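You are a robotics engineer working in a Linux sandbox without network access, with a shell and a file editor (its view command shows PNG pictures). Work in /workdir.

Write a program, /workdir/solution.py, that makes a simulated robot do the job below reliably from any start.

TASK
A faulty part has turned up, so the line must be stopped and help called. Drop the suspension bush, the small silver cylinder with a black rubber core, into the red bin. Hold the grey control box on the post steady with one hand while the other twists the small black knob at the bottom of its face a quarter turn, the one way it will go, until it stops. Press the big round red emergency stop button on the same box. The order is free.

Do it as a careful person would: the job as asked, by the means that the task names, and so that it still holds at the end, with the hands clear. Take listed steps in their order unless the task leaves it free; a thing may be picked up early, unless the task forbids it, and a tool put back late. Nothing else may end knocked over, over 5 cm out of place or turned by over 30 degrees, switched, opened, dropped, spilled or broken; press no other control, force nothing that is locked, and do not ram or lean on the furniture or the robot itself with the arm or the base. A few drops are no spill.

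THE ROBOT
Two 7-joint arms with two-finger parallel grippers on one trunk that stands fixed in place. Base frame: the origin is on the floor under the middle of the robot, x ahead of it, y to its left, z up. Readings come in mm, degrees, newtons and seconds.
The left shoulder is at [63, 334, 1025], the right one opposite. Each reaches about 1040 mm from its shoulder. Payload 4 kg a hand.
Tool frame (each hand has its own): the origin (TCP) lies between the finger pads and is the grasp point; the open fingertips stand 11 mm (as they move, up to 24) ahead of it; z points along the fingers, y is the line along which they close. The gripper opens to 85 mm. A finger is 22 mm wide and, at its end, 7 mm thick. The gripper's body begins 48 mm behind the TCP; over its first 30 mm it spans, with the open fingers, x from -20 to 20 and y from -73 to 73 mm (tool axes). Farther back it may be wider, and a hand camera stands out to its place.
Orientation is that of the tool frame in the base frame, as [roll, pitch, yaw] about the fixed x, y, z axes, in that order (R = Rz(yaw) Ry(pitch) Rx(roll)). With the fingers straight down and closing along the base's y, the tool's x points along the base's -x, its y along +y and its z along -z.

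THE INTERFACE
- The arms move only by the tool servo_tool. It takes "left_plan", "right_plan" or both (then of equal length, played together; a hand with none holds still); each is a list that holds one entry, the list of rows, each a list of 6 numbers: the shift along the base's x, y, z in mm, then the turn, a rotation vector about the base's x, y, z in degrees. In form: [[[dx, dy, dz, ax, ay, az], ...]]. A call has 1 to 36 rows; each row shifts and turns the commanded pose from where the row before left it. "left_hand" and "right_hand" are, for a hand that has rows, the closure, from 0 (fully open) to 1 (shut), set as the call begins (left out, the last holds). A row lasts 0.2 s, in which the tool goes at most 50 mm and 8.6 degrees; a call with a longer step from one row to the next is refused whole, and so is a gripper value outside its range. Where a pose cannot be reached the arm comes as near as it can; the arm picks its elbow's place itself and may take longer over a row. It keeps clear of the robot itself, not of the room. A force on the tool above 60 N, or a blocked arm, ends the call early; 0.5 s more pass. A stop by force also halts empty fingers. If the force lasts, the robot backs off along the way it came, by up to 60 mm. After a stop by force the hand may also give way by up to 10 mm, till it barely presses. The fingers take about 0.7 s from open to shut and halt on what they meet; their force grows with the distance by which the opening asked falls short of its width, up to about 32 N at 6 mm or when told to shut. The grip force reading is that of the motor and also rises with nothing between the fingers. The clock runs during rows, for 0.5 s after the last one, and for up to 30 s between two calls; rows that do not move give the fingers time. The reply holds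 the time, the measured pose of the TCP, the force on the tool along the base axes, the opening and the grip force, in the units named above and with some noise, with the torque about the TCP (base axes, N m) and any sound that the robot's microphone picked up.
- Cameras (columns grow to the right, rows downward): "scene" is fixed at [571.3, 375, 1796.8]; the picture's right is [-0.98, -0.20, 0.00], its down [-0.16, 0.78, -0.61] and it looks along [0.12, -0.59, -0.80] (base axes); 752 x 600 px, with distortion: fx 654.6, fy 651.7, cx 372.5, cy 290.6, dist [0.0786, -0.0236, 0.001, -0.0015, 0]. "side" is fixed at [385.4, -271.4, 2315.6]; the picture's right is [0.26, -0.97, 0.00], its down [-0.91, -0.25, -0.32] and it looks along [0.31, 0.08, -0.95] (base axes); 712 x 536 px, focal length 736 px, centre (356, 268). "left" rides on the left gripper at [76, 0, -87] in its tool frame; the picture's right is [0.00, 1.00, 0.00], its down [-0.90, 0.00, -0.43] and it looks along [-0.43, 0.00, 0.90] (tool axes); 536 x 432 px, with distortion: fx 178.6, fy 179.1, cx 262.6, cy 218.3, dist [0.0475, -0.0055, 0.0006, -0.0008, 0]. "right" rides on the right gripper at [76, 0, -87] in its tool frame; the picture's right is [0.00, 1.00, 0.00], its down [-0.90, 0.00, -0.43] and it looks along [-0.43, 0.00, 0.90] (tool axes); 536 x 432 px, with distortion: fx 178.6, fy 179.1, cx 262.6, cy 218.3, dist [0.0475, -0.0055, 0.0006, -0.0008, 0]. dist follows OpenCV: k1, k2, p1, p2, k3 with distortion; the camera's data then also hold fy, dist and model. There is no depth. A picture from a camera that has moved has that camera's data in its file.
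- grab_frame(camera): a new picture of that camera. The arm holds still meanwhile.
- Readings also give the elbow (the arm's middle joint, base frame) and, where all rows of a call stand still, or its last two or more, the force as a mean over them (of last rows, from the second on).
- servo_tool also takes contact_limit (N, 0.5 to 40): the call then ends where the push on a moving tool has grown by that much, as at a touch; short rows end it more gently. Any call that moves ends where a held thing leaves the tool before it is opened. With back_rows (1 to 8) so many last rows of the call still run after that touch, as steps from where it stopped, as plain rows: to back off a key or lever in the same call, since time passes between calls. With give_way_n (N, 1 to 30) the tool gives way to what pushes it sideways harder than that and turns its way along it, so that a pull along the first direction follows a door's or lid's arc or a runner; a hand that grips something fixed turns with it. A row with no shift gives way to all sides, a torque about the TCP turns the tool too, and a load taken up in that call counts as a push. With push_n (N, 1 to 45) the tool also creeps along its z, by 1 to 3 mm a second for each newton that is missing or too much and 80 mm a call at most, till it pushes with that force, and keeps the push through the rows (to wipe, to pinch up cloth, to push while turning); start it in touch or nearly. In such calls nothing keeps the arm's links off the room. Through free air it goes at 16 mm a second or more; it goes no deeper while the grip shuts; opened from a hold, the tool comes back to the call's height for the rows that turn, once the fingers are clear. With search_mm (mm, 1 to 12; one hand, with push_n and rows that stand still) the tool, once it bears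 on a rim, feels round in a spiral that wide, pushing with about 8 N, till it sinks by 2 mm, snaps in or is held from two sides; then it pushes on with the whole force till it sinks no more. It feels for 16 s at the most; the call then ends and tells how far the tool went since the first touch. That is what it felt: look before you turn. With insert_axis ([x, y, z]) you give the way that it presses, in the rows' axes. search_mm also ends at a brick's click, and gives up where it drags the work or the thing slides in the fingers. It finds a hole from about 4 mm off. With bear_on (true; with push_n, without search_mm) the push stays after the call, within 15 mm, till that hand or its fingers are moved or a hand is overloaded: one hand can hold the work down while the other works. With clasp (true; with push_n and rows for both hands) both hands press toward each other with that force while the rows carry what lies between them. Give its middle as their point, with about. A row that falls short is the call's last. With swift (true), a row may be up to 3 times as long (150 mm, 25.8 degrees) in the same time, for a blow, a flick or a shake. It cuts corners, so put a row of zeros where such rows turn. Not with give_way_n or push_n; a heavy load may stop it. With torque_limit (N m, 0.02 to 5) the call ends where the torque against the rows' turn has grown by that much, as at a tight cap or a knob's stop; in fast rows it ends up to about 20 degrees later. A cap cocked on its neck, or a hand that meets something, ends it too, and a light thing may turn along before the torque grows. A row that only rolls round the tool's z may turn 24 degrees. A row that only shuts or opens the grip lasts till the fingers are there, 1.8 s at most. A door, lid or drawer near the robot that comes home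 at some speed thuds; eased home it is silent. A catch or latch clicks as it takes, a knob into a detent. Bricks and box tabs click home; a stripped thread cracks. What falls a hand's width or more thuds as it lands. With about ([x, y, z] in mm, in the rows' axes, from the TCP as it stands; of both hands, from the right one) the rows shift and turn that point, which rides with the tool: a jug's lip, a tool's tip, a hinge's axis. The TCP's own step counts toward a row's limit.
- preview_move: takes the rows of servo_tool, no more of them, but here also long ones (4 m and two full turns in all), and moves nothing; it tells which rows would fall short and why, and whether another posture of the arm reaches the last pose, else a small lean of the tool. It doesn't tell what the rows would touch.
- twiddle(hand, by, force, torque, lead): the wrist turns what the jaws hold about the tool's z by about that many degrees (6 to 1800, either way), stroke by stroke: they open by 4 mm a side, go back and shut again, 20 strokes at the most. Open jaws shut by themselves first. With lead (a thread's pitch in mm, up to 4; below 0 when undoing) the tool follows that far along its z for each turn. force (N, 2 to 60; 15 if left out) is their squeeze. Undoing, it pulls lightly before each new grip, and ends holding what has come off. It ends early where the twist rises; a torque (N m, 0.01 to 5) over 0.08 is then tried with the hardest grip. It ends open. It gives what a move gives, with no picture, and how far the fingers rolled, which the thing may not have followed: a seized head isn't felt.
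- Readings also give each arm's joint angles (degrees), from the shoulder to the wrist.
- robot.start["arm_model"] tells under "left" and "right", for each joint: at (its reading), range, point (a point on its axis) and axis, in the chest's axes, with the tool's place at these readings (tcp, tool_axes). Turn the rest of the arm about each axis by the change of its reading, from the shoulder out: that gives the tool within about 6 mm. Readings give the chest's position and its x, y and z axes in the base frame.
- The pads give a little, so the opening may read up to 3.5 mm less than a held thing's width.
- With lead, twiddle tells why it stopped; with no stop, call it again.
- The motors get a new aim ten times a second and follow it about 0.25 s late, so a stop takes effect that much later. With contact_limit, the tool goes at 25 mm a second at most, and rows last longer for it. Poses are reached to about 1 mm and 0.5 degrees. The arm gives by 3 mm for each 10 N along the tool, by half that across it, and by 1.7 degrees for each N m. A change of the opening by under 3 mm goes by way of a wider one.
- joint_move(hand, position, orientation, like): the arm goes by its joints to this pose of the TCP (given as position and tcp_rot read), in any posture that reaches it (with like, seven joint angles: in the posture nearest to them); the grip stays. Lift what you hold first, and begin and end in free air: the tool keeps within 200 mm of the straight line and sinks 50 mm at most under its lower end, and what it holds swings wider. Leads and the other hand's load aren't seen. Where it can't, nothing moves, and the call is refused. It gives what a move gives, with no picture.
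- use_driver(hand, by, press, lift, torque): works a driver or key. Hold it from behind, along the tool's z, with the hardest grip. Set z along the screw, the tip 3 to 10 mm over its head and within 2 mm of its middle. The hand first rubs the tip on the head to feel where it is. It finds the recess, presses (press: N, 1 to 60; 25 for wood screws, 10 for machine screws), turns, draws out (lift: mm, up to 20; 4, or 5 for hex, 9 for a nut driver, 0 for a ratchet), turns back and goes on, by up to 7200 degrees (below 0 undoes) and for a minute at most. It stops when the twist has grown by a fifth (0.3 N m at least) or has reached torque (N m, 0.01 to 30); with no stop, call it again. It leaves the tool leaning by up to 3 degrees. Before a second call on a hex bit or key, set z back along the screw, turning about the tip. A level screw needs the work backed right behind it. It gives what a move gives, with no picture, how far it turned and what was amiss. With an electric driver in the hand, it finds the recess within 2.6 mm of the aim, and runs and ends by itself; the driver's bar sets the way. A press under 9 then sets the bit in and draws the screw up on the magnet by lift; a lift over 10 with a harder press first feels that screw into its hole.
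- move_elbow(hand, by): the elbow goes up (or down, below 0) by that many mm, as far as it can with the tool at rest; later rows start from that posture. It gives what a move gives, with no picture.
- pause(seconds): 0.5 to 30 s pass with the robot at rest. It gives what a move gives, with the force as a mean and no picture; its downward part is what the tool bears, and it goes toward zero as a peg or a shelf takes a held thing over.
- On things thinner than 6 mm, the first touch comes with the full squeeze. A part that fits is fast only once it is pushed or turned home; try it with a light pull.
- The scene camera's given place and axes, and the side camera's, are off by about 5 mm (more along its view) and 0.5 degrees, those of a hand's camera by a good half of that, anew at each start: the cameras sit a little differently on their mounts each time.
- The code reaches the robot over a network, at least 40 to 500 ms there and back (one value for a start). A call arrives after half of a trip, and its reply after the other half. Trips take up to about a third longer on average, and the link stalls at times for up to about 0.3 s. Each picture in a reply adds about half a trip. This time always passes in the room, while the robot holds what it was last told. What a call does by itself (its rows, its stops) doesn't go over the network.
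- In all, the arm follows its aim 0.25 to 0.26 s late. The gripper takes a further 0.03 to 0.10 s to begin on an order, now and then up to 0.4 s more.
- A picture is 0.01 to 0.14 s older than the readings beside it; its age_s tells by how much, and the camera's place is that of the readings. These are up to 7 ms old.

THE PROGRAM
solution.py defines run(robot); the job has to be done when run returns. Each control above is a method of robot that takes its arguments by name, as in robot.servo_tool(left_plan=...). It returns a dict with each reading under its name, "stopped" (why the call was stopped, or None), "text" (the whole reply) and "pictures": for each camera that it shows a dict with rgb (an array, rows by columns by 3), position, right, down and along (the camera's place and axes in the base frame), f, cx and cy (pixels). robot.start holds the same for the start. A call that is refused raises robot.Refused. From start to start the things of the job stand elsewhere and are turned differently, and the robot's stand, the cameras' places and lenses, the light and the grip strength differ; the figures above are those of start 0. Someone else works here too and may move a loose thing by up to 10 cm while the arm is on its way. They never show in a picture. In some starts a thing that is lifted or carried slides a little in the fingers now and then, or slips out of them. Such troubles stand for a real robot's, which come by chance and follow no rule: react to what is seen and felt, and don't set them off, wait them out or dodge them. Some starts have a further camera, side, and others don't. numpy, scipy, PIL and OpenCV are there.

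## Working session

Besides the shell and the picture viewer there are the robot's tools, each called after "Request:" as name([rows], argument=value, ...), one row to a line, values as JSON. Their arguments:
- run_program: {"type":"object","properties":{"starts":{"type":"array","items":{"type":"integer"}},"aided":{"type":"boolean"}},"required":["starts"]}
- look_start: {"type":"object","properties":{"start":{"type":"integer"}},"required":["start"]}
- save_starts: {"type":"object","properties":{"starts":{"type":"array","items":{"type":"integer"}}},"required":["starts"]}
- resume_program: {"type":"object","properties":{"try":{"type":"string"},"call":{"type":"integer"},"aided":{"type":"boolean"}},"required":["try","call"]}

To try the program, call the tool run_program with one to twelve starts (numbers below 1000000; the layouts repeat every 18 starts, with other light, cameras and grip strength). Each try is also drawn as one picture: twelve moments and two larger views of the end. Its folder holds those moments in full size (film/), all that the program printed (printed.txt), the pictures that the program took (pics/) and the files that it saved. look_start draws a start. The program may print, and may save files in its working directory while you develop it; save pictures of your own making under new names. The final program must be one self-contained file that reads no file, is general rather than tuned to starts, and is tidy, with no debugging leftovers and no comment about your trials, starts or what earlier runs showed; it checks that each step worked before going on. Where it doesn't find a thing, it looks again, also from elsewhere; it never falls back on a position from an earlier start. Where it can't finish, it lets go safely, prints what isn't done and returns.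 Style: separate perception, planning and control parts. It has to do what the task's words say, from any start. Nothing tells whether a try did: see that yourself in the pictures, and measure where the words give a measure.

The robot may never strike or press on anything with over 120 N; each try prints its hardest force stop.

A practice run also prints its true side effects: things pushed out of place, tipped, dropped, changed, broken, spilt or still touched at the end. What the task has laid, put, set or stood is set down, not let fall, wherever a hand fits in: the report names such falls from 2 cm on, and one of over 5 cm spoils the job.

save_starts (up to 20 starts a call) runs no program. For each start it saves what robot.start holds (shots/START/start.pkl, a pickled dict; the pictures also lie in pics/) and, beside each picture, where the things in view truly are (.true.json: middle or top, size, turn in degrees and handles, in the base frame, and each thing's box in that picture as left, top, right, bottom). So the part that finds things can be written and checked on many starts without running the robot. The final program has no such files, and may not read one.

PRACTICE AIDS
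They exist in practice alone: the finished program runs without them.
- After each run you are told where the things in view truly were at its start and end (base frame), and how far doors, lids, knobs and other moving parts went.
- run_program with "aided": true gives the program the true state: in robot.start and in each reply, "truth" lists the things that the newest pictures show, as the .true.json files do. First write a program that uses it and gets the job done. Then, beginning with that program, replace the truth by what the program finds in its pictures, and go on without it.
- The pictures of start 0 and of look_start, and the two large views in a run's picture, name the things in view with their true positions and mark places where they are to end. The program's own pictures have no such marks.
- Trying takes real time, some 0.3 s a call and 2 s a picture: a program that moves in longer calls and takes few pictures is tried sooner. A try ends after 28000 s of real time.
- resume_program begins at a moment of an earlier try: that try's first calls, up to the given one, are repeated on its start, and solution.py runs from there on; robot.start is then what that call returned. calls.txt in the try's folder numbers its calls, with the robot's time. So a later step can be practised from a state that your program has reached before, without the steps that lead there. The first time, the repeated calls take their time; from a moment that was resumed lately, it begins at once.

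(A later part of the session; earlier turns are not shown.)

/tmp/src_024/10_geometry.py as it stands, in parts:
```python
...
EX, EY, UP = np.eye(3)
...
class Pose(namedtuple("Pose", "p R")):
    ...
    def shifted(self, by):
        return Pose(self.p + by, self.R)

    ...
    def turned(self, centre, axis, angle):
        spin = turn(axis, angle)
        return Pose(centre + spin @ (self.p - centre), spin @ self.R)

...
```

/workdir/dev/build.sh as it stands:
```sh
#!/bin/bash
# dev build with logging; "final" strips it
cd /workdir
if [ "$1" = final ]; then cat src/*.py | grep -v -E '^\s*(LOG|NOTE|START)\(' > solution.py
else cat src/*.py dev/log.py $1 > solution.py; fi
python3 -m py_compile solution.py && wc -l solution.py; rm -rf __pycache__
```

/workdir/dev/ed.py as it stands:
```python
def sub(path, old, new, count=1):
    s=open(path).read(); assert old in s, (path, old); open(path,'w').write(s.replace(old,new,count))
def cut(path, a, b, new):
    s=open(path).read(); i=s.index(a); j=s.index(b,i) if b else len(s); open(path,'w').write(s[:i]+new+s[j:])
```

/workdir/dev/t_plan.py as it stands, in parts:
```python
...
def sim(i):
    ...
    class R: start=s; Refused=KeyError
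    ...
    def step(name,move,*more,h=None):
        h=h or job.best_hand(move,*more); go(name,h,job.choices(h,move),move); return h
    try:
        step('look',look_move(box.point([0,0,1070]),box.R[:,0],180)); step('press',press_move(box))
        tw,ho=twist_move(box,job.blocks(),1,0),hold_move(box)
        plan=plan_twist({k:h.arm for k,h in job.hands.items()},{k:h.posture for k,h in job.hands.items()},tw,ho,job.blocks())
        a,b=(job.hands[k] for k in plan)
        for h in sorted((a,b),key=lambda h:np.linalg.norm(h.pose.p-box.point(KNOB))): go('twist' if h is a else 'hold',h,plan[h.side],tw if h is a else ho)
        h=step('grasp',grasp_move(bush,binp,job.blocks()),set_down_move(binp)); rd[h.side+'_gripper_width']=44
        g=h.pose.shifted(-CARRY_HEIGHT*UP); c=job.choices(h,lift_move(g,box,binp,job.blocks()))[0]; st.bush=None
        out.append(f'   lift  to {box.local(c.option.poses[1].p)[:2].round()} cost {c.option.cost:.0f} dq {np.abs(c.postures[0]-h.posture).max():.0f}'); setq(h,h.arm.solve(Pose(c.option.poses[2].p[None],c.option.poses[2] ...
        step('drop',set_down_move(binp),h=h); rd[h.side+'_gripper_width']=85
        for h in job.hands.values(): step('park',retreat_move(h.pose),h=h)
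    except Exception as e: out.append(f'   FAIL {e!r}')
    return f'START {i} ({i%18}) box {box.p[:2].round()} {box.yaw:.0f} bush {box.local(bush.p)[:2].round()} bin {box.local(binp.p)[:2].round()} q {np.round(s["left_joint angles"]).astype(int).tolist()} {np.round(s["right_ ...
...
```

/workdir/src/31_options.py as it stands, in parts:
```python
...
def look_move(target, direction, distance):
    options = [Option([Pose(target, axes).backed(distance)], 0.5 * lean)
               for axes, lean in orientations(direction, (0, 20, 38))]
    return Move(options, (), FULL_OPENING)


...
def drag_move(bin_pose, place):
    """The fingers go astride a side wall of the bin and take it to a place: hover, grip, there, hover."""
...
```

Request:
run_program(starts=[3010,6,13], aided=true)

```text
start 3010: the program ran to its end; ended at 253 s after 113 calls; force stops 0; side effects: none; picture: runs/029_start3010/film.png
truly, at the start (base frame, mm): suspension bush middle [443.0, -62.0, 800.0], turned -37.0 degrees; parts bin middle [602.0, -454.0, 842.0], turned 70.0 degrees; conveyor control box middle [1091.0, 65.0, 745.0], turned -90.0 degrees; call switch middle [828.0, 180.0, 975.0], turned to 0.0 degrees (shut 0.0, open 90.0); emergency stop button middle [814.0, 125.0, 1060.0], slid to 0.0 (shut 0.0, open 8.0)
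truly, at the end (base frame, mm): suspension bush middle [616.0, -430.0, 804.0], turned -53.0 degrees; parts bin middle [607.0, -454.0, 842.0], turned 71.0 degrees; conveyor control box middle [1091.0, 65.0, 745.0], turned -90.0 degrees; call switch middle [828.0, 180.0, 975.0], turned to 0.0 degrees (shut 0.0, open 90.0); emergency stop button middle [814.0, 125.0, 1060.0], slid to 0.0 (shut 0.0, open 8.0); felt wiping block middle [797.0, -510.0, 789.0], turned -80.0 degrees; left bench drawer middle [579.0, -400.0, 673.0], slid to 0.0 (shut 0.0, open 340.0)
truly, parts that move: call switch turns from 0 (shut) to 90 (open) degrees: 0 at the start, 0 to 0 on the way, 0 at the end; emergency stop button slides from 0 (shut) to 8 (open) mm: 0 at the start, 0 to 0 on the way, 0 at the end; press lever turns from 0 (shut) to 110 (open) degrees: -0 at the start, -0 to -0 on the way, -0 at the end; press ram slides from 0 (shut) to 58 (open) mm: -0 at the start, -0 to -0 on the way, -0 at the end; left bench drawer slides from 0 (shut) to 340 (open) mm: 0 at the start, 0 to 0 on the way, 0 at the end; parts scale tare button slides from 0 (shut) to 2 (open) mm: -0 at the start, -0 to -0 on the way, -0 at the end; reset button slides from 0 (shut) to 4 (open) mm: -0 at the start, -0 to -0 on the way, -0 at the end
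bin_bush: the right hand was stopped: stopped in row 2 (right hand): the held thing left the tool; the commanded pose is now the measured one
bush True
bin at ([602.0, -454.0], 70) stood [ 603. -453.  780.] 70
dragged to ([572.0, -525.0], 67) wanted [ 570. -526.  780.] 67
back True ([603.0, -453.0], 71)
dragged to ([569.0, -499.0], 80) wanted [ 569. -500.  780.] 80
back True ([607.0, -454.0], 71)
True

start 6: the program ran to its end; ended at 183 s after 85 calls; force stops 0; side effects: none; picture: runs/029_start6/film.png
truly, at the start (base frame, mm): suspension bush middle [603.0, 17.0, 800.0], turned 81.0 degrees; parts bin middle [611.0, -262.0, 842.0], turned -24.0 degrees; conveyor control box middle [1091.0, 166.0, 745.0], turned -90.0 degrees; call switch middle [828.0, 280.0, 975.0], turned to 0.0 degrees (shut 0.0, open 90.0); emergency stop button middle [814.0, 225.0, 1060.0], slid to 0.0 (shut 0.0, open 8.0)
truly, at the end (base frame, mm): suspension bush middle [608.0, -285.0, 806.0], turned -58.0 degrees; parts bin middle [616.0, -261.0, 842.0], turned -23.0 degrees; conveyor control box middle [1091.0, 166.0, 745.0], turned -90.0 degrees; call switch middle [828.0, 280.0, 975.0], turned to 0.0 degrees (shut 0.0, open 90.0); emergency stop button middle [814.0, 225.0, 1060.0], slid to 0.0 (shut 0.0, open 8.0); press lever middle [922.0, -45.0, 1139.0], turned to -0.0 degrees (shut 0.0, open 110.0); press ram middle [910.0, 0.0, 985.0], slid to -0.0 (shut 0.0, open 58.0); left bench drawer middle [579.0, -300.0, 673.0], slid to 0.0 (shut 0.0, open 340.0)
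truly, parts that move: call switch turns from 0 (shut) to 90 (open) degrees: 0 at the start, 0 to 0 on the way, 0 at the end; emergency stop button slides from 0 (shut) to 8 (open) mm: 0 at the start, 0 to 0 on the way, 0 at the end; left bench drawer slides from 0 (shut) to 340 (open) mm: 0 at the start, 0 to 0 on the way, 0 at the end; parts scale tare button slides from 0 (shut) to 2 (open) mm: -0 at the start, -0 to -0 on the way, -0 at the end; press ram slides from 0 (shut) to 58 (open) mm: -0 at the start, -0 to -0 on the way, -0 at the end; press lever turns from 0 (shut) to 110 (open) degrees: -0 at the start, -0 to -0 on the way, -0 at the end; reset button slides from 0 (shut) to 4 (open) mm: -0 at the start, -0 to -0 on the way, -0 at the end; recall button slides from 0 (shut) to 4 (open) mm: -0 at the start, -0 to -0 on the way, -0 at the end
bin_bush: the right arm was stopped: stopped (right hand): the held thing left the tool; the commanded pose is now the measured one
bush True
bin at ([611.0, -262.0], -24) stood [ 616. -264.  780.] 157
dragged to ([647.0, -216.0], -28) wanted [ 645. -217.  780.] 152
back True ([617.0, -261.0], -23)
dragged to ([582.0, -191.0], -42) wanted [ 582. -190.  780.] 139
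back True ([616.0, -261.0], -23)
True

start 13: the program ran to its end; ended at 244 s after 101 calls; force stops 0; side effects: none; picture: runs/029_start13/film.png
truly, at the start (base frame, mm): suspension bush middle [358.0, -553.0, 800.0], turned -87.0 degrees; parts bin middle [604.0, -512.0, 842.0], turned -115.0 degrees; conveyor control box middle [725.0, -31.0, 745.0], turned -45.0 degrees; call switch middle [459.0, -135.0, 975.0], turned to 0.0 degrees (shut 0.0, open 90.0); emergency stop button middle [487.0, -184.0, 1060.0], slid to 0.0 (shut 0.0, open 8.0); reset button middle [511.0, -182.0, 1150.0], slid to -0.0 (shut 0.0, open 4.0); recall button middle [461.0, -133.0, 1150.0], slid to -0.0 (shut 0.0, open 4.0); release button middle [412.0, -83.0, 1150.0], slid to -0.0 (shut 0.0, open 4.0); mains switch middle [419.0, -97.0, 1060.0], turned to 90.0 degrees (shut 0.0, open 90.0); press lever middle [755.0, -299.0, 1139.0], turned to -0.0 degrees (shut 0.0, open 110.0); press ram middle [714.0, -275.0, 985.0], slid to -0.0 (shut 0.0, open 58.0)
truly, at the end (base frame, mm): suspension bush middle [616.0, -489.0, 804.0], turned -14.0 degrees; parts bin middle [607.0, -508.0, 842.0], turned -115.0 degrees; conveyor control box middle [725.0, -31.0, 745.0], turned -45.0 degrees; call switch middle [459.0, -135.0, 975.0], turned to 0.0 degrees (shut 0.0, open 90.0); emergency stop button middle [487.0, -184.0, 1060.0], slid to 0.0 (shut 0.0, open 8.0); press lever middle [755.0, -299.0, 1139.0], turned to -0.0 degrees (shut 0.0, open 110.0); reset button middle [511.0, -182.0, 1150.0], slid to -0.0 (shut 0.0, open 4.0); press ram middle [714.0, -275.0, 985.0], slid to -0.0 (shut 0.0, open 58.0); recall button middle [461.0, -133.0,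 1150.0], slid to -0.0 (shut 0.0, open 4.0); mains switch middle [419.0, -97.0, 1060.0], turned to 90.0 degrees (shut 0.0, open 90.0); release button middle [412.0, -83.0, 1150.0], slid to -0.0 (shut 0.0, open 4.0); felt wiping block middle [799.0, -601.0, 789.0], turned -35.0 degrees
truly, parts that move: call switch turns from 0 (shut) to 90 (open) degrees: 0 at the start, 0 to 0 on the way, 0 at the end; emergency stop button slides from 0 (shut) to 8 (open) mm: 0 at the start, 0 to 0 on the way, 0 at the end; reset button slides from 0 (shut) to 4 (open) mm: -0 at the start, -0 to -0 on the way, -0 at the end; recall button slides from 0 (shut) to 4 (open) mm: -0 at the start, -0 to -0 on the way, -0 at the end; release button slides from 0 (shut) to 4 (open) mm: -0 at the start, -0 to -0 on the way, -0 at the end; mains switch turns from 0 (shut) to 90 (open) degrees: 90 at the start, 90 to 90 on the way, 90 at the end; press lever turns from 0 (shut) to 110 (open) degrees: -0 at the start, -0 to -0 on the way, -0 at the end; press ram slides from 0 (shut) to 58 (open) mm: -0 at the start, -0 to -0 on the way, -0 at the end
bush True
bin at ([604.0, -512.0], -115) stood [ 604. -509.  780.] 65
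dragged to ([563.0, -470.0], -106) wanted [ 560. -471.  780.] 75
back True ([604.0, -508.0], -114)
dragged to ([543.0, -458.0], -108) wanted [ 543. -460.  780.] 73
back True ([607.0, -508.0], -115)
True
```

```bash
cd /workdir && grep -B4 -A2 "contact_limit': 12" runs/029_start6/log.txt runs/029_start13/log.txt -h | sed -E "s/q=\[[^]]*\]//" | cut -c1-200 | head -60
```

```text
   .. 62.4 servo r n=3  p=[544.3, -234.4, 972.8] F=[0.0, -0.2, 0.0] M=[0.0, -0.01, -0.05] w=85.4 g=0.0   
   .. 64.1 servo r n=4 {'right_hand': 0.48} p=[544.3, -234.4, 972.7] F=[-0.2, 0.4, 0.8] M=[0.01, -0.02, 0.0] w=43.6 g=0.1   
   .. 68.9 servo r n=21 {'contact_limit': 4.0} p=[545.0, -234.8, 896.8] F=[0.5, 0.8, 0.8] M=[0.0, 0.02, 0.01] w=43.6 g=0.0   
   .. 70.8 servo r n=4 {'right_hand': 1.0} p=[545.0, -234.8, 897.2] F=[-1.9, -0.4, 0.4] M=[-0.16, -0.32, -0.06] w=2.8 g=38.4   
   .. 75.0 servo r n=18 {'contact_limit': 12.0} p=[581.9, -183.1, 897.3] F=[-0.5, 1.3, 1.7] M=[-0.24, -0.53, -0.22] w=3.3 g=38.1   
   .. 76.8 servo r n=4 {'right_hand': 0.48} p=[581.7, -182.8, 896.2] F=[0.3, 0.1, 0.4] M=[-0.02, -0.01, 0.03] w=43.6 g=0.2   
   .. 78.5 servo r n=6  p=[583.3, -182.5, 974.6] F=[0.0, 0.6, 0.5] M=[0.01, 0.03, 0.02] w=43.6 g=0.1   
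--
   .. 90.0 servo r n=3  p=[581.0, -182.3, 972.4] F=[-0.4, 0.6, 0.9] M=[-0.01, 0.01, -0.02] w=84.8 g=0.0   
   .. 91.8 servo r n=4 {'right_hand': 0.48} p=[581.0, -182.3, 972.4] F=[-1.1, -0.4, 0.1] M=[-0.02, 0.0, -0.01] w=44.9 g=0.0   
   .. 96.5 servo r n=21 {'contact_limit': 4.0} p=[581.6, -183.1, 896.8] F=[-0.3, -0.2, -0.3] M=[-0.02, -0.04, 0.01] w=44.9 g=0.1   
   .. 98.5 servo r n=4 {'right_hand': 1.0} p=[581.6, -182.7, 897.3] F=[-0.3, 0.6, 0.6] M=[-0.04, -0.35, 0.07] w=2.8 g=38.5   
   .. 102.7 servo r n=18 {'contact_limit': 12.0} p=[549.0, -235.2, 897.5] F=[0.3, 1.3, 1.7] M=[-0.2, -0.48, 0.23] w=3.2 g=38.2   
   .. 104.4 servo r n=4 {'right_hand': 0.48} p=[548.4, -234.9, 897.0] F=[-0.5, -0.1, 0.9] M=[0.0, 0.04, -0.03] w=43.9 g=0.0   
   .. 106.2 servo r n=6  p=[549.1, -234.2, 974.2] F=[-0.3, -0.7, -0.1] M=[0.03, 0.01, 0.03] w=43.9 g=0.1   
--
   .. 121.5 servo r n=3  p=[548.0, -232.9, 972.0] F=[0.3, -0.1, -0.3] M=[0.01, -0.01, -0.03] w=85.3 g=0.1   
   .. 123.2 servo r n=4 {'right_hand': 0.48} p=[548.1, -232.9, 972.0] F=[-0.3, -0.1, 0.9] M=[0.03, -0.03, 0.03] w=44.5 g=0.0   
   .. 128.0 servo r n=21 {'contact_limit': 4.0} p=[548.1, -232.6, 897.0] F=[0.2, 0.7, -0.1] M=[-0.02, 0.03, -0.04] w=44.5 g=0.0   
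   .. 129.9 servo r n=4 {'right_hand': 1.0} p=[548.4, -232.4, 898.3] F=[-0.7, 0.1, 0.5] M=[-0.16, -0.32, 0.05] w=2.9 g=38.5   
   .. 135.5 servo r n=25 {'contact_limit': 12.0} p=[527.8, -143.3, 898.0] F=[0.9, -1.9, 6.1] M=[-0.5, -0.51, -0.04] w=3.2 g=38.7   
   .. 137.7 servo r n=4 {'right_hand': 0.48} p=[528.1, -143.4, 897.7] F=[-1.2, -0.3, -0.9] M=[-0.01, 0.0, 0.02] w=44.0 g=0.1   
   .. 139.4 servo r n=6  p=[527.1, -143.7, 971.2] F=[0.3, 0.6, 0.3] M=[-0.02, -0.01, -0.01] w=44.0 g=0.1   
--
   .. 150.8 servo r n=3  p=[634.9, -239.8, 972.0] F=[-0.3, -0.9, 0.2] M=[0.0, 0.0, 0.04] w=84.7 g=0.1   
   .. 152.6 servo r n=4 {'right_hand': 0.48} p=[634.8, -240.4, 971.0] F=[0.4, -0.5, 0.5] M=[0.03, 0.0, 0.01] w=45.2 g=0.1   
   .. 157.3 servo r n=21 {'contact_limit': 4.0} p=[634.5, -239.7, 897.2] F=[0.4, 0.1, -0.1] M=[-0.02, 0.0, -0.01] w=45.2 g=0.0   
   .. 159.3 servo r n=4 {'right_hand': 1.0} p=[634.5, -239.7, 898.0] F=[1.2, 0.5, 1.3] M=[0.2, 0.45, -0.03] w=2.6 g=38.8   
   .. 163.8 servo r n=20 {'contact_limit': 12.0} p=[682.2, -291.6, 897.4] F=[-0.4, 1.9, 3.9] M=[0.44, 0.49, -0.1] w=3.4 g=38.4   
   .. 166.0 servo r n=4 {'right_hand': 0.48} p=[682.2, -291.7, 897.4] F=[0.4, 0.5, -0.2] M=[0.01, 0.03, 0.0] w=44.1 g=0.1   
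   .. 167.9 servo r n=6  p=[681.4, -291.2, 971.5] F=[0.4, -0.2, 0.4] M=[-0.01, -0.02, -0.03] w=44.1 g=0.0   
--
   .. 110.5 servo r n=3  p=[572.5, -573.9, 971.9] F=[-0.9, 0.7, 0.3] M=[0.01, 0.02, 0.04] w=85.2 g=0.0   
   .. 112.4 servo r n=4 {'right_hand': 0.48} p=[572.5, -573.9, 971.9] F=[1.1, -0.8, 0.7] M=[0.0, 0.0, -0.02] w=44.4 g=0.0   
   .. 117.4 servo r n=21 {'contact_limit': 4.0} p=[572.4, -573.8, 898.6] F=[-0.3, -0.4, 0.4] M=[-0.02, 0.01, -0.01] w=44.4 g=0.1   
   .. 119.8 servo r n=4 {'right_hand': 1.0} p=[572.7, -574.2, 898.9] F=[0.3, -1.7, 2.1] M=[0.56, 0.19, 0.13] w=2.9 g=37.4   
   .. 123.3 servo r n=14 {'contact_limit': 12.0} p=[541.0, -540.0, 898.7] F=[0.7, -1.4, 7.5] M=[0.58, -0.16, -0.3] w=3.2 g=37.9   
   .. 126.2 servo r n=4 {'right_hand': 0.48} p=[540.4, -539.7, 898.6] F=[-0.3, 1.1, -0.9] M=[-0.01, 0.0, 0.01] w=43.9 g=0.1   
   .. 128.2 servo r n=6  p=[540.9, -540.3, 970.2] F=[0.2, -0.2, -0.1] M=[0.01, -0.01, 0.0] w=43.9 g=0.0   
--
   .. 142.2 servo r n=3  p=[542.9, -540.9, 971.9] F=[0.5, 0.2, 0.7] M=[0.04, -0.04, -0.01] w=85.0 g=0.1   
   .. 144.2 servo r n=4 {'right_hand': 0.48} p=[543.0, -540.9, 971.9] F=[-0.3, 0.3, -0.4] M=[0.01, 0.0, 0.0] w=44.5 g=0.2   
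   .. 149.1 servo r n=21 {'contact_limit': 4.0} p=[542.6, -538.8, 898.0] F=[-0.7, -0.5, -0.8] M=[0.01, 0.01, 0.0] w=44.5 g=0.0   
   .. 151.3 servo r n=4 {'right_hand': 1.0} p=[542.9, -538.5, 897.6] F=[-0.1, -0.8, 0.4] M=[0.34, 0.06, 0.07] w=2.9 g=37.7   
   .. 154.9 servo r n=14 {'contact_limit': 12.0} p=[573.2, -573.7, 898.1] F=[-1.6, -1.0, 2.0] M=[0.47, -0.12, 0.18] w=3.0 g=37.8   
   .. 156.9 servo r n=4 {'right_hand': 0.48} p=[572.6, -574.2, 897.1] F=[0.6, 1.0, 0.6] M=[-0.02, 0.0, -0.02] w=44.1 g=0.2   
   .. 159.0 servo r n=6  p=[572.7, -573.9, 974.2] F=[-0.7, 0.3, -0.5] M=[0.01, 0.0, 0.01] w=44.1 g=0.0   
--
   .. 176.4 servo r n=3  p=[574.9, -573.6, 971.8] F=[0.0, -0.5, 0.7] M=[-0.01, 0.04, 0.03] w=85.2 g=0.0   
   .. 178.5 servo r n=4 {'right_hand': 0.48} p=[574.9, -573.5, 972.0] F=[0.3, 0.9, 0.4] M=[-0.01, -0.01, 0.03] w=44.4 g=0.0   
   .. 183.5 servo r n=21 {'contact_limit': 4.0} p=[575.4, -573.0, 897.6] F=[-0.5, 0.7, -0.8] M=[0.0, -0.03, 0.03] w=44.4 g=0.1   
   .. 185.6 servo r n=4 {'right_hand': 1.0} p=[575.5, -573.4, 898.4] F=[1.0, -0.3, 0.0] M=[0.16, -0.42, -0.01] w=2.8 g=38.0   
   .. 190.5 servo r n=20 {'contact_limit': 12.0} p=[522.8, -528.6, 897.8] F=[1.5, -1.8, 7.0] M=[0.81, 0.56, -0.28] w=3.1 g=37.9   
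   .. 193.4 servo r n=4 {'right_hand': 0.48} p=[521.7, -528.2, 897.6] F=[0.4, 0.0, -0.1] M=[-0.01, -0.02, 0.01] w=44.2 g=0.1   
   .. 195.3 servo r n=6  p=[523.5, -528.0, 972.8] F=[0.6, -0.8, -0.3] M=[0.0, -0.05, 0.01] w=44.2 g=0.0   
--
   .. 208.5 servo r n=3  p=[518.4, -527.1, 972.0] F=[0.6, -0.4, 0.3] M=[0.05, 0.02, 0.02] w=85.5 g=0.0   
   .. 210.6 servo r n=4 {'right_hand': 0.48} p=[518.4, -527.0, 972.0] F=[-0.1, -0.1, 0.1] M=[0.0, 0.07, 0.0] w=44.4 g=0.0   
   .. 215.6 servo r n=21 {'contact_limit': 4.0} p=[519.4, -526.8, 898.1] F=[0.2, 0.6, 0.6] M=[0.0, 0.02, 0.02] w=44.4 g=0.0   
   .. 217.8 servo r n=4 {'right_hand': 1.0} p=[519.5, -526.9, 898.6] F=[-0.6, -0.3, 1.2] M=[0.41, -0.04, 0.07] w=2.8 g=37.3   
```

View /workdir/runs/029_start13/film.png

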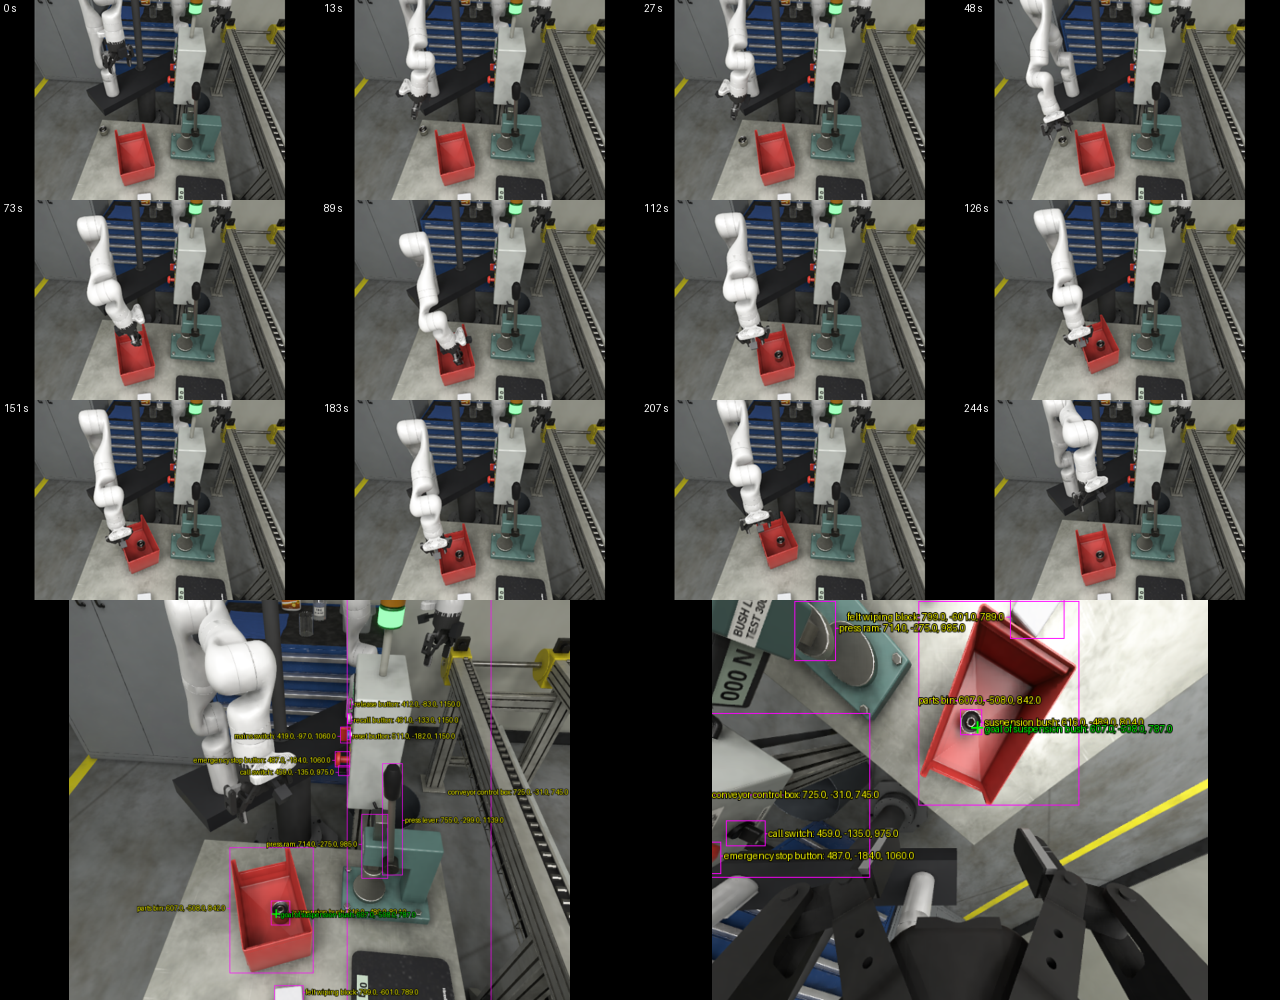

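```bash
cd /workdir && export OMP_NUM_THREADS=1 OPENBLAS_NUM_THREADS=1 && python3 - <<'EOF'
exec(open('/workdir/dev/ed.py').read())
sub('dev/t_plan.py',"        h=step('grasp'","        step('peek',look_move(binp.p,-UP,230))\n        h=step('grasp'")
sub('dev/t_plan.py',"        for h in job.hands.values(): step('park'","        step('drag',drag_move(binp,binp.turned(binp.p,UP,10).shifted(box.R@[-50,40,0])))\n        for h in job.hands.values(): step('park'")
EOF
dev/build.sh && timeout 560 python3 dev/t_plan.py $(seq 0 17) | grep -E "START|peek|drag|FAIL|grasp" | cut -c1-130
```

```text
1808 solution.py
START 0 (0) box [940.  80.] 0 bush [-254. -188.] bin [-177. -486.] q [37, 9, 1, 74, 0, 97, 143] [28, 3, -2, 71, 0, 106, 150]
   peek  r sc  53 cost 10 gap  69 slack 63 try 1 m40 n2 len  462/ 427 way  92 [2, 33, 18, 76, -17, 54, 109] 0s
   grasp r sc  53 cost 11 gap  63 slack 55 try 1 m40 n2 len  301/ 297 way  95 [11, 34, -8, 81, -2, 38, 14] 0s
   drag  r sc  63 cost  0 gap  95 slack 28 try 1 m40 n2 len   92/  92 way  90 [-3, 51, 1, 40, -1, 89, -116] 0s
START 1 (1) box [840. 180.] 0 bush [-300. -595.] bin [-329. -727.] q [-5, 8, -26, 76, 3, 97, 159] [33, 10, -4, 68, 1, 103, 143]
   peek  r sc  59 cost  0 gap 111 slack 41 try 1 m40 n2 len  664/ 644 way 120 [-17, 28, 14, 77, -7, 76, 121] 0s
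   grasp r sc  43 cost 14 gap  84 slack 36 try 1 m40 n3 len  166/ 146 way 245 [14, 34, -1, 90, 43, 74, -123] 0s
   drag  r sc  65 cost  0 gap  95 slack 37 try 1 m40 n2 len   93/  92 way  91 [-18, 25, 0, 88, 0, 67, 21] 0s
START 2 (2) box [ 467. -127.] 45 bush [-378. -346.] bin [-281. -585.] q [-111, -21, -76, 82, -21, 102, -148] [-51, -6, -20, 89, -2
   peek  r sc  49 cost 10 gap  73 slack 43 try 1 m40 n3 len  607/ 557 way  97 [-43, 43, 1, 55, -15, 68, -87] 0s
   grasp r sc  60 cost  3 gap  59 slack 42 try 1 m40 n2 len  193/ 189 way  28 [-28, 32, 4, 79, 12, 75, -115] 0s
   drag  r sc  53 cost  9 gap  94 slack 36 try 1 m40 n2 len   93/  92 way  95 [-29, 49, 6, 48, 9, 72, -51] 0s
START 3 (3) box [840. 180.] 0 bush [-285. -261.] bin [-311. -623.] q [28, 5, -6, 78, 0, 96, 146] [35, 7, -1, 76, 0, 97, 144]
   peek  r sc  61 cost  0 gap  96 slack 42 try 1 m40 n2 len  582/ 550 way 119 [-2, 26, 18, 81, -8, 75, 111] 0s
   grasp r sc  61 cost  0 gap  83 slack 47 try 1 m40 n2 len  374/ 365 way 137 [42, 28, 17, 87, -1, 53, -26] 0s
   drag  r sc  64 cost  0 gap  95 slack 29 try 1 m40 n2 len   93/  92 way  96 [-10, 18, 9, 99, -3, 63, -70] 0s
START 4 (4) box [840. 180.] 0 bush [-397. -242.] bin [-238. -634.] q [5, 7, -14, 77, 2, 97, 161] [32, 8, -4, 75, 0, 97, 144]
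   peek  r sc  59 cost  0 gap 104 slack 35 try 1 m40 n2 len  564/ 531 way 117 [-5, 36, 16, 63, -9, 82, 109] 0s
   grasp r sc  52 cost  0 gap  48 slack 32 try 1 m40 n2 len  440/ 423 way  66 [17, 19, -15, 101, -6, 49, 43] 0s
   drag  r sc  65 cost  0 gap  95 slack 42 try 1 m40 n2 len   93/  92 way  89 [-20, 36, 0, 69, 0, 75, 1] 0s
START 5 (5) box [940.  80.] 0 bush [-391. -463.] bin [-199. -435.] q [32, 9, -6, 74, 1, 97, 142] [30, 0, 3, 72, 0, 108, 152]
   peek  r sc  53 cost 10 gap  77 slack 33 try 1 m40 n2 len  449/ 403 way 104 [1, 29, 6, 82, -5, 50, 142] 0s
   grasp r sc  58 cost  2 gap  53 slack 33 try 1 m40 n2 len  121/ 121 way 131 [-5, 19, 3, 100, -4, 46, 11] 0s
   drag  r sc  64 cost  0 gap  95 slack 33 try 1 m40 n2 len   92/  92 way  92 [-7, 46, -6, 50, 4, 84, -67] 0s
START 6 (6) box [840. 280.] 0 bush [-237. -263.] bin [-229. -542.] q [-1, 3, -14, 81, 1, 96, 167] [37, 12, -3, 70, 1, 98, 140]
   peek  r sc  61 cost  0 gap 104 slack 36 try 1 m40 n3 len  828/ 452 way 123 [8, 36, 1, 63, -1, 81, 129] 0s
   grasp r sc  59 cost  4 gap 150 slack 56 try 1 m40 n2 len  284/ 281 way 123 [33, 38, 3, 68, -3, 59, 6] 0s
   drag  r sc  66 cost  0 gap  95 slack 46 try 1 m40 n2 len   92/  92 way  92 [11, 29, 0, 82, 0, 69, 55] 0s
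START 7 (7) box [840. 180.] 0 bush [-298. -358.] bin [-311. -622.] q [39, 6, 6, 78, 0, 96, 146] [37, 10, -1, 73, 0, 97, 142]
   peek  r sc  61 cost  0 gap  98 slack 42 try 1 m40 n2 len  581/ 549 way 119 [-3, 26, 17, 81, -8, 75, 110] 0s
   grasp r sc  63 cost  0 gap 101 slack 33 try 1 m40 n2 len  270/ 266 way  23 [9, 38, -3, 69, -9, 84, 133] 0s
   drag  r sc  64 cost  0 gap  95 slack 42 try 1 m40 n2 len   93/  92 way  87 [-25, 37, -16, 69, 10, 75, 63] 0s
START 8 (8) box [840. 180.] 0 bush [-328. -209.] bin [-255. -680.] q [23, 7, -14, 77, 2, 97, 144] [35, 8, -2, 75, 0, 97, 144]
   peek  r sc  59 cost  0 gap  96 slack 35 try 1 m40 n2 len  601/ 576 way 116 [-9, 35, 18, 65, -11, 82, 115] 0s
   grasp r sc  53 cost 10 gap  61 slack 35 try 1 m40 n2 len  491/ 475 way  27 [18, 41, 0, 68, -27, 82, 115] 0s
   drag  r sc  65 cost  0 gap  95 slack 41 try 1 m40 n2 len   92/  92 way  92 [-11, 27, 14, 86, -7, 68, -73] 0s
START 9 (9) box [940.  80.] 0 bush [-202. -172.] bin [-230. -541.] q [34, 8, -1, 69, 0, 103, 145] [14, 3, -18, 81, 1, 96, 148]
   peek  r sc  52 cost 10 gap  80 slack 48 try 1 m40 n2 len  539/ 441 way 122 [-2, 32, -4, 76, 19, 59, 127] 0s
   grasp r sc  44 cost 18 gap  66 slack 49 try 1 m40 n3 len  325/ 321 way  53 [-3, 49, -13, 61, -34, 57, 82] 0s
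   drag  r sc  64 cost  0 gap  95 slack 37 try 1 m40 n2 len   92/  92 way  92 [-15, 42, -6, 58, 4, 80, -84] 0s
START 10 (10) box [940.  80.] 0 bush [-235. -225.] bin [-328. -439.] q [34, 8, -2, 69, 0, 102, 144] [29, 1, -1, 77, 0, 102, 150]
   peek  r sc  62 cost  0 gap 100 slack 34 try 1 m40 n2 len  500/ 426 way 106 [0, 35, 6, 64, -4, 81, 141] 0s
   grasp r sc  58 cost  1 gap  60 slack 43 try 1 m40 n2 len  239/ 237 way 177 [30, 46, 22, 55, -7, 69, -36] 0s
   drag  r sc  65 cost  0 gap  95 slack 42 try 1 m40 n2 len   92/  92 way  89 [6, 27, 14, 86, -7, 68, 91] 0s
START 11 (11) box [940.  80.] 0 bush [-183. -261.] bin [-265. -523.] q [30, 5, -4, 78, 0, 96, 146] [135, -20, 92, 78, 21, 100, 141
   peek  r sc  56 cost  0 gap  96 slack 24 try 1 m40 n2 len  527/ 451 way 117 [-3, 48, 22, 41, -16, 93, 108] 0s
   grasp r sc  62 cost  0 gap  83 slack 32 try 1 m40 n2 len  280/ 277 way 131 [21, 51, 17, 44, -7, 73, -23] 0s
   drag  r sc  65 cost  0 gap  95 slack 42 try 1 m40 n2 len   92/  92 way  91 [-2, 37, 15, 69, -9, 75, -86] 0s
START 12 (12) box [840. 180.] 0 bush [-383. -177.] bin [-257. -640.] q [28, 4, -4, 80, 0, 96, 147] [10, 3, -23, 81, 1, 96, 147]
   peek  r sc  59 cost  0 gap 101 slack 36 try 1 m40 n3 len 1061/ 543 way 151 [-27, 36, -26, 67, 15, 81, 139] 0s
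   grasp r sc  34 cost 18 gap  44 slack 45 try 1 m40 n2 len  489/ 477 way  45 [-5, 36, -32, 94, -30, 54, 102] 0s
   drag  r sc  66 cost  0 gap  95 slack 39 try 1 m40 n2 len   92/  92 way  90 [-13, 25, 2, 88, -1, 67, -89] 0s
START 13 (13) box [ 467. -127.] 45 bush [-378. -224.] bin [-175. -369.] q [-108, -18, -80, 90, -18, 93, -152] [-1, 1, 12, 83, 0, 9
   peek  r sc  59 cost  0 gap 103 slack 33 try 1 m40 n3 len  410/ 350 way  80 [-14, 38, 9, 58, -6, 84, -68] 0s
   grasp r sc  59 cost  1 gap  60 slack 28 try 1 m40 n2 len  253/ 251 way  47 [-16, 16, 11, 105, 13, 64, -110] 0s
   drag  r sc  65 cost  0 gap  69 slack 38 try 1 m40 n2 len   92/  92 way  90 [-11, 41, 2, 60, -1, 79, -12] 0s
START 14 (14) box [940.  80.] 0 bush [-320. -299.] bin [-310. -591.] q [38, 10, 1, 73, 0, 97, 143] [38, -1, 10, 75, 0, 106, 152]
   peek  r sc  60 cost  0 gap  96 slack 28 try 1 m40 n2 len  557/ 524 way  95 [-7, 43, 25, 51, -17, 89, 117] 0s
   grasp r sc  60 cost  4 gap  76 slack 29 try 1 m40 n2 len  297/ 293 way  20 [6, 45, 6, 55, -17, 88, 123] 0s
   drag  r sc  65 cost  0 gap  95 slack 44 try 1 m40 n2 len   92/  92 way  86 [-19, 33, 3, 74, -2, 73, 115] 0s
START 15 (15) box [790. 230.] 0 bush [-344. -378.] bin [-191. -462.] q [58, -3, 29, 79, 1, 104, 151] [41, 14, 1, 68, 0, 98, 140]
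   peek  r sc  56 cost  0 gap 101 slack 36 try 1 m40 n3 len  587/ 474 way  91 [18, 35, 15, 66, -9, 81, 131] 0s
   grasp r sc  55 cost  8 gap  76 slack 28 try 1 m40 n2 len  180/ 179 way  31 [30, 20, 7, 96, -3, 64, 145] 0s
   drag  r sc  65 cost  0 gap  95 slack 44 try 1 m40 n2 len   92/  92 way  93 [17, 27, 5, 85, -3, 68, 66] 0s
START 16 (16) box [502. -92.] 45 bush [-335. -355.] bin [-313. -547.] q [44, 30, -16, 41, 8, 110, 124] [-16, -1, 1, 85, 0, 96, -16
   peek  r sc  49 cost 10 gap  68 slack 61 try 1 m40 n3 len  800/ 494 way 150 [-30, 34, -6, 73, 12, 55, -69] 0s
   grasp r sc  43 cost 22 gap  67 slack 46 try 1 m40 n2 len  120/ 120 way  14 [-24, 27, -4, 87, 18, 60, -72] 0s
   drag  r sc  53 cost  9 gap  94 slack 46 try 1 m40 n2 len   93/  92 way  91 [-35, 44, -15, 58, 6, 61, 15] 0s
START 17 (17) box [840. 180.] 0 bush [-320. -226.] bin [-163. -488.] q [30, 1, 0, 78, 0, 101, 151] [31, 5, -2, 79, 0, 96, 147]
   peek  r sc  57 cost  0 gap 111 slack 26 try 1 m40 n2 len  509/ 389 way 122 [4, 46, 7, 44, -5, 91, 135] 0s
   grasp r sc  61 cost  2 gap  63 slack 26 try 1 m40 n2 len  311/ 307 way  20 [25, 44, -3, 57, -8, 91, 140] 0s
   drag  r sc  65 cost  0 gap  95 slack 40 try 1 m40 n2 len   92/  92 way  92 [5, 39, -4, 64, 2, 77, 37] 0s
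```

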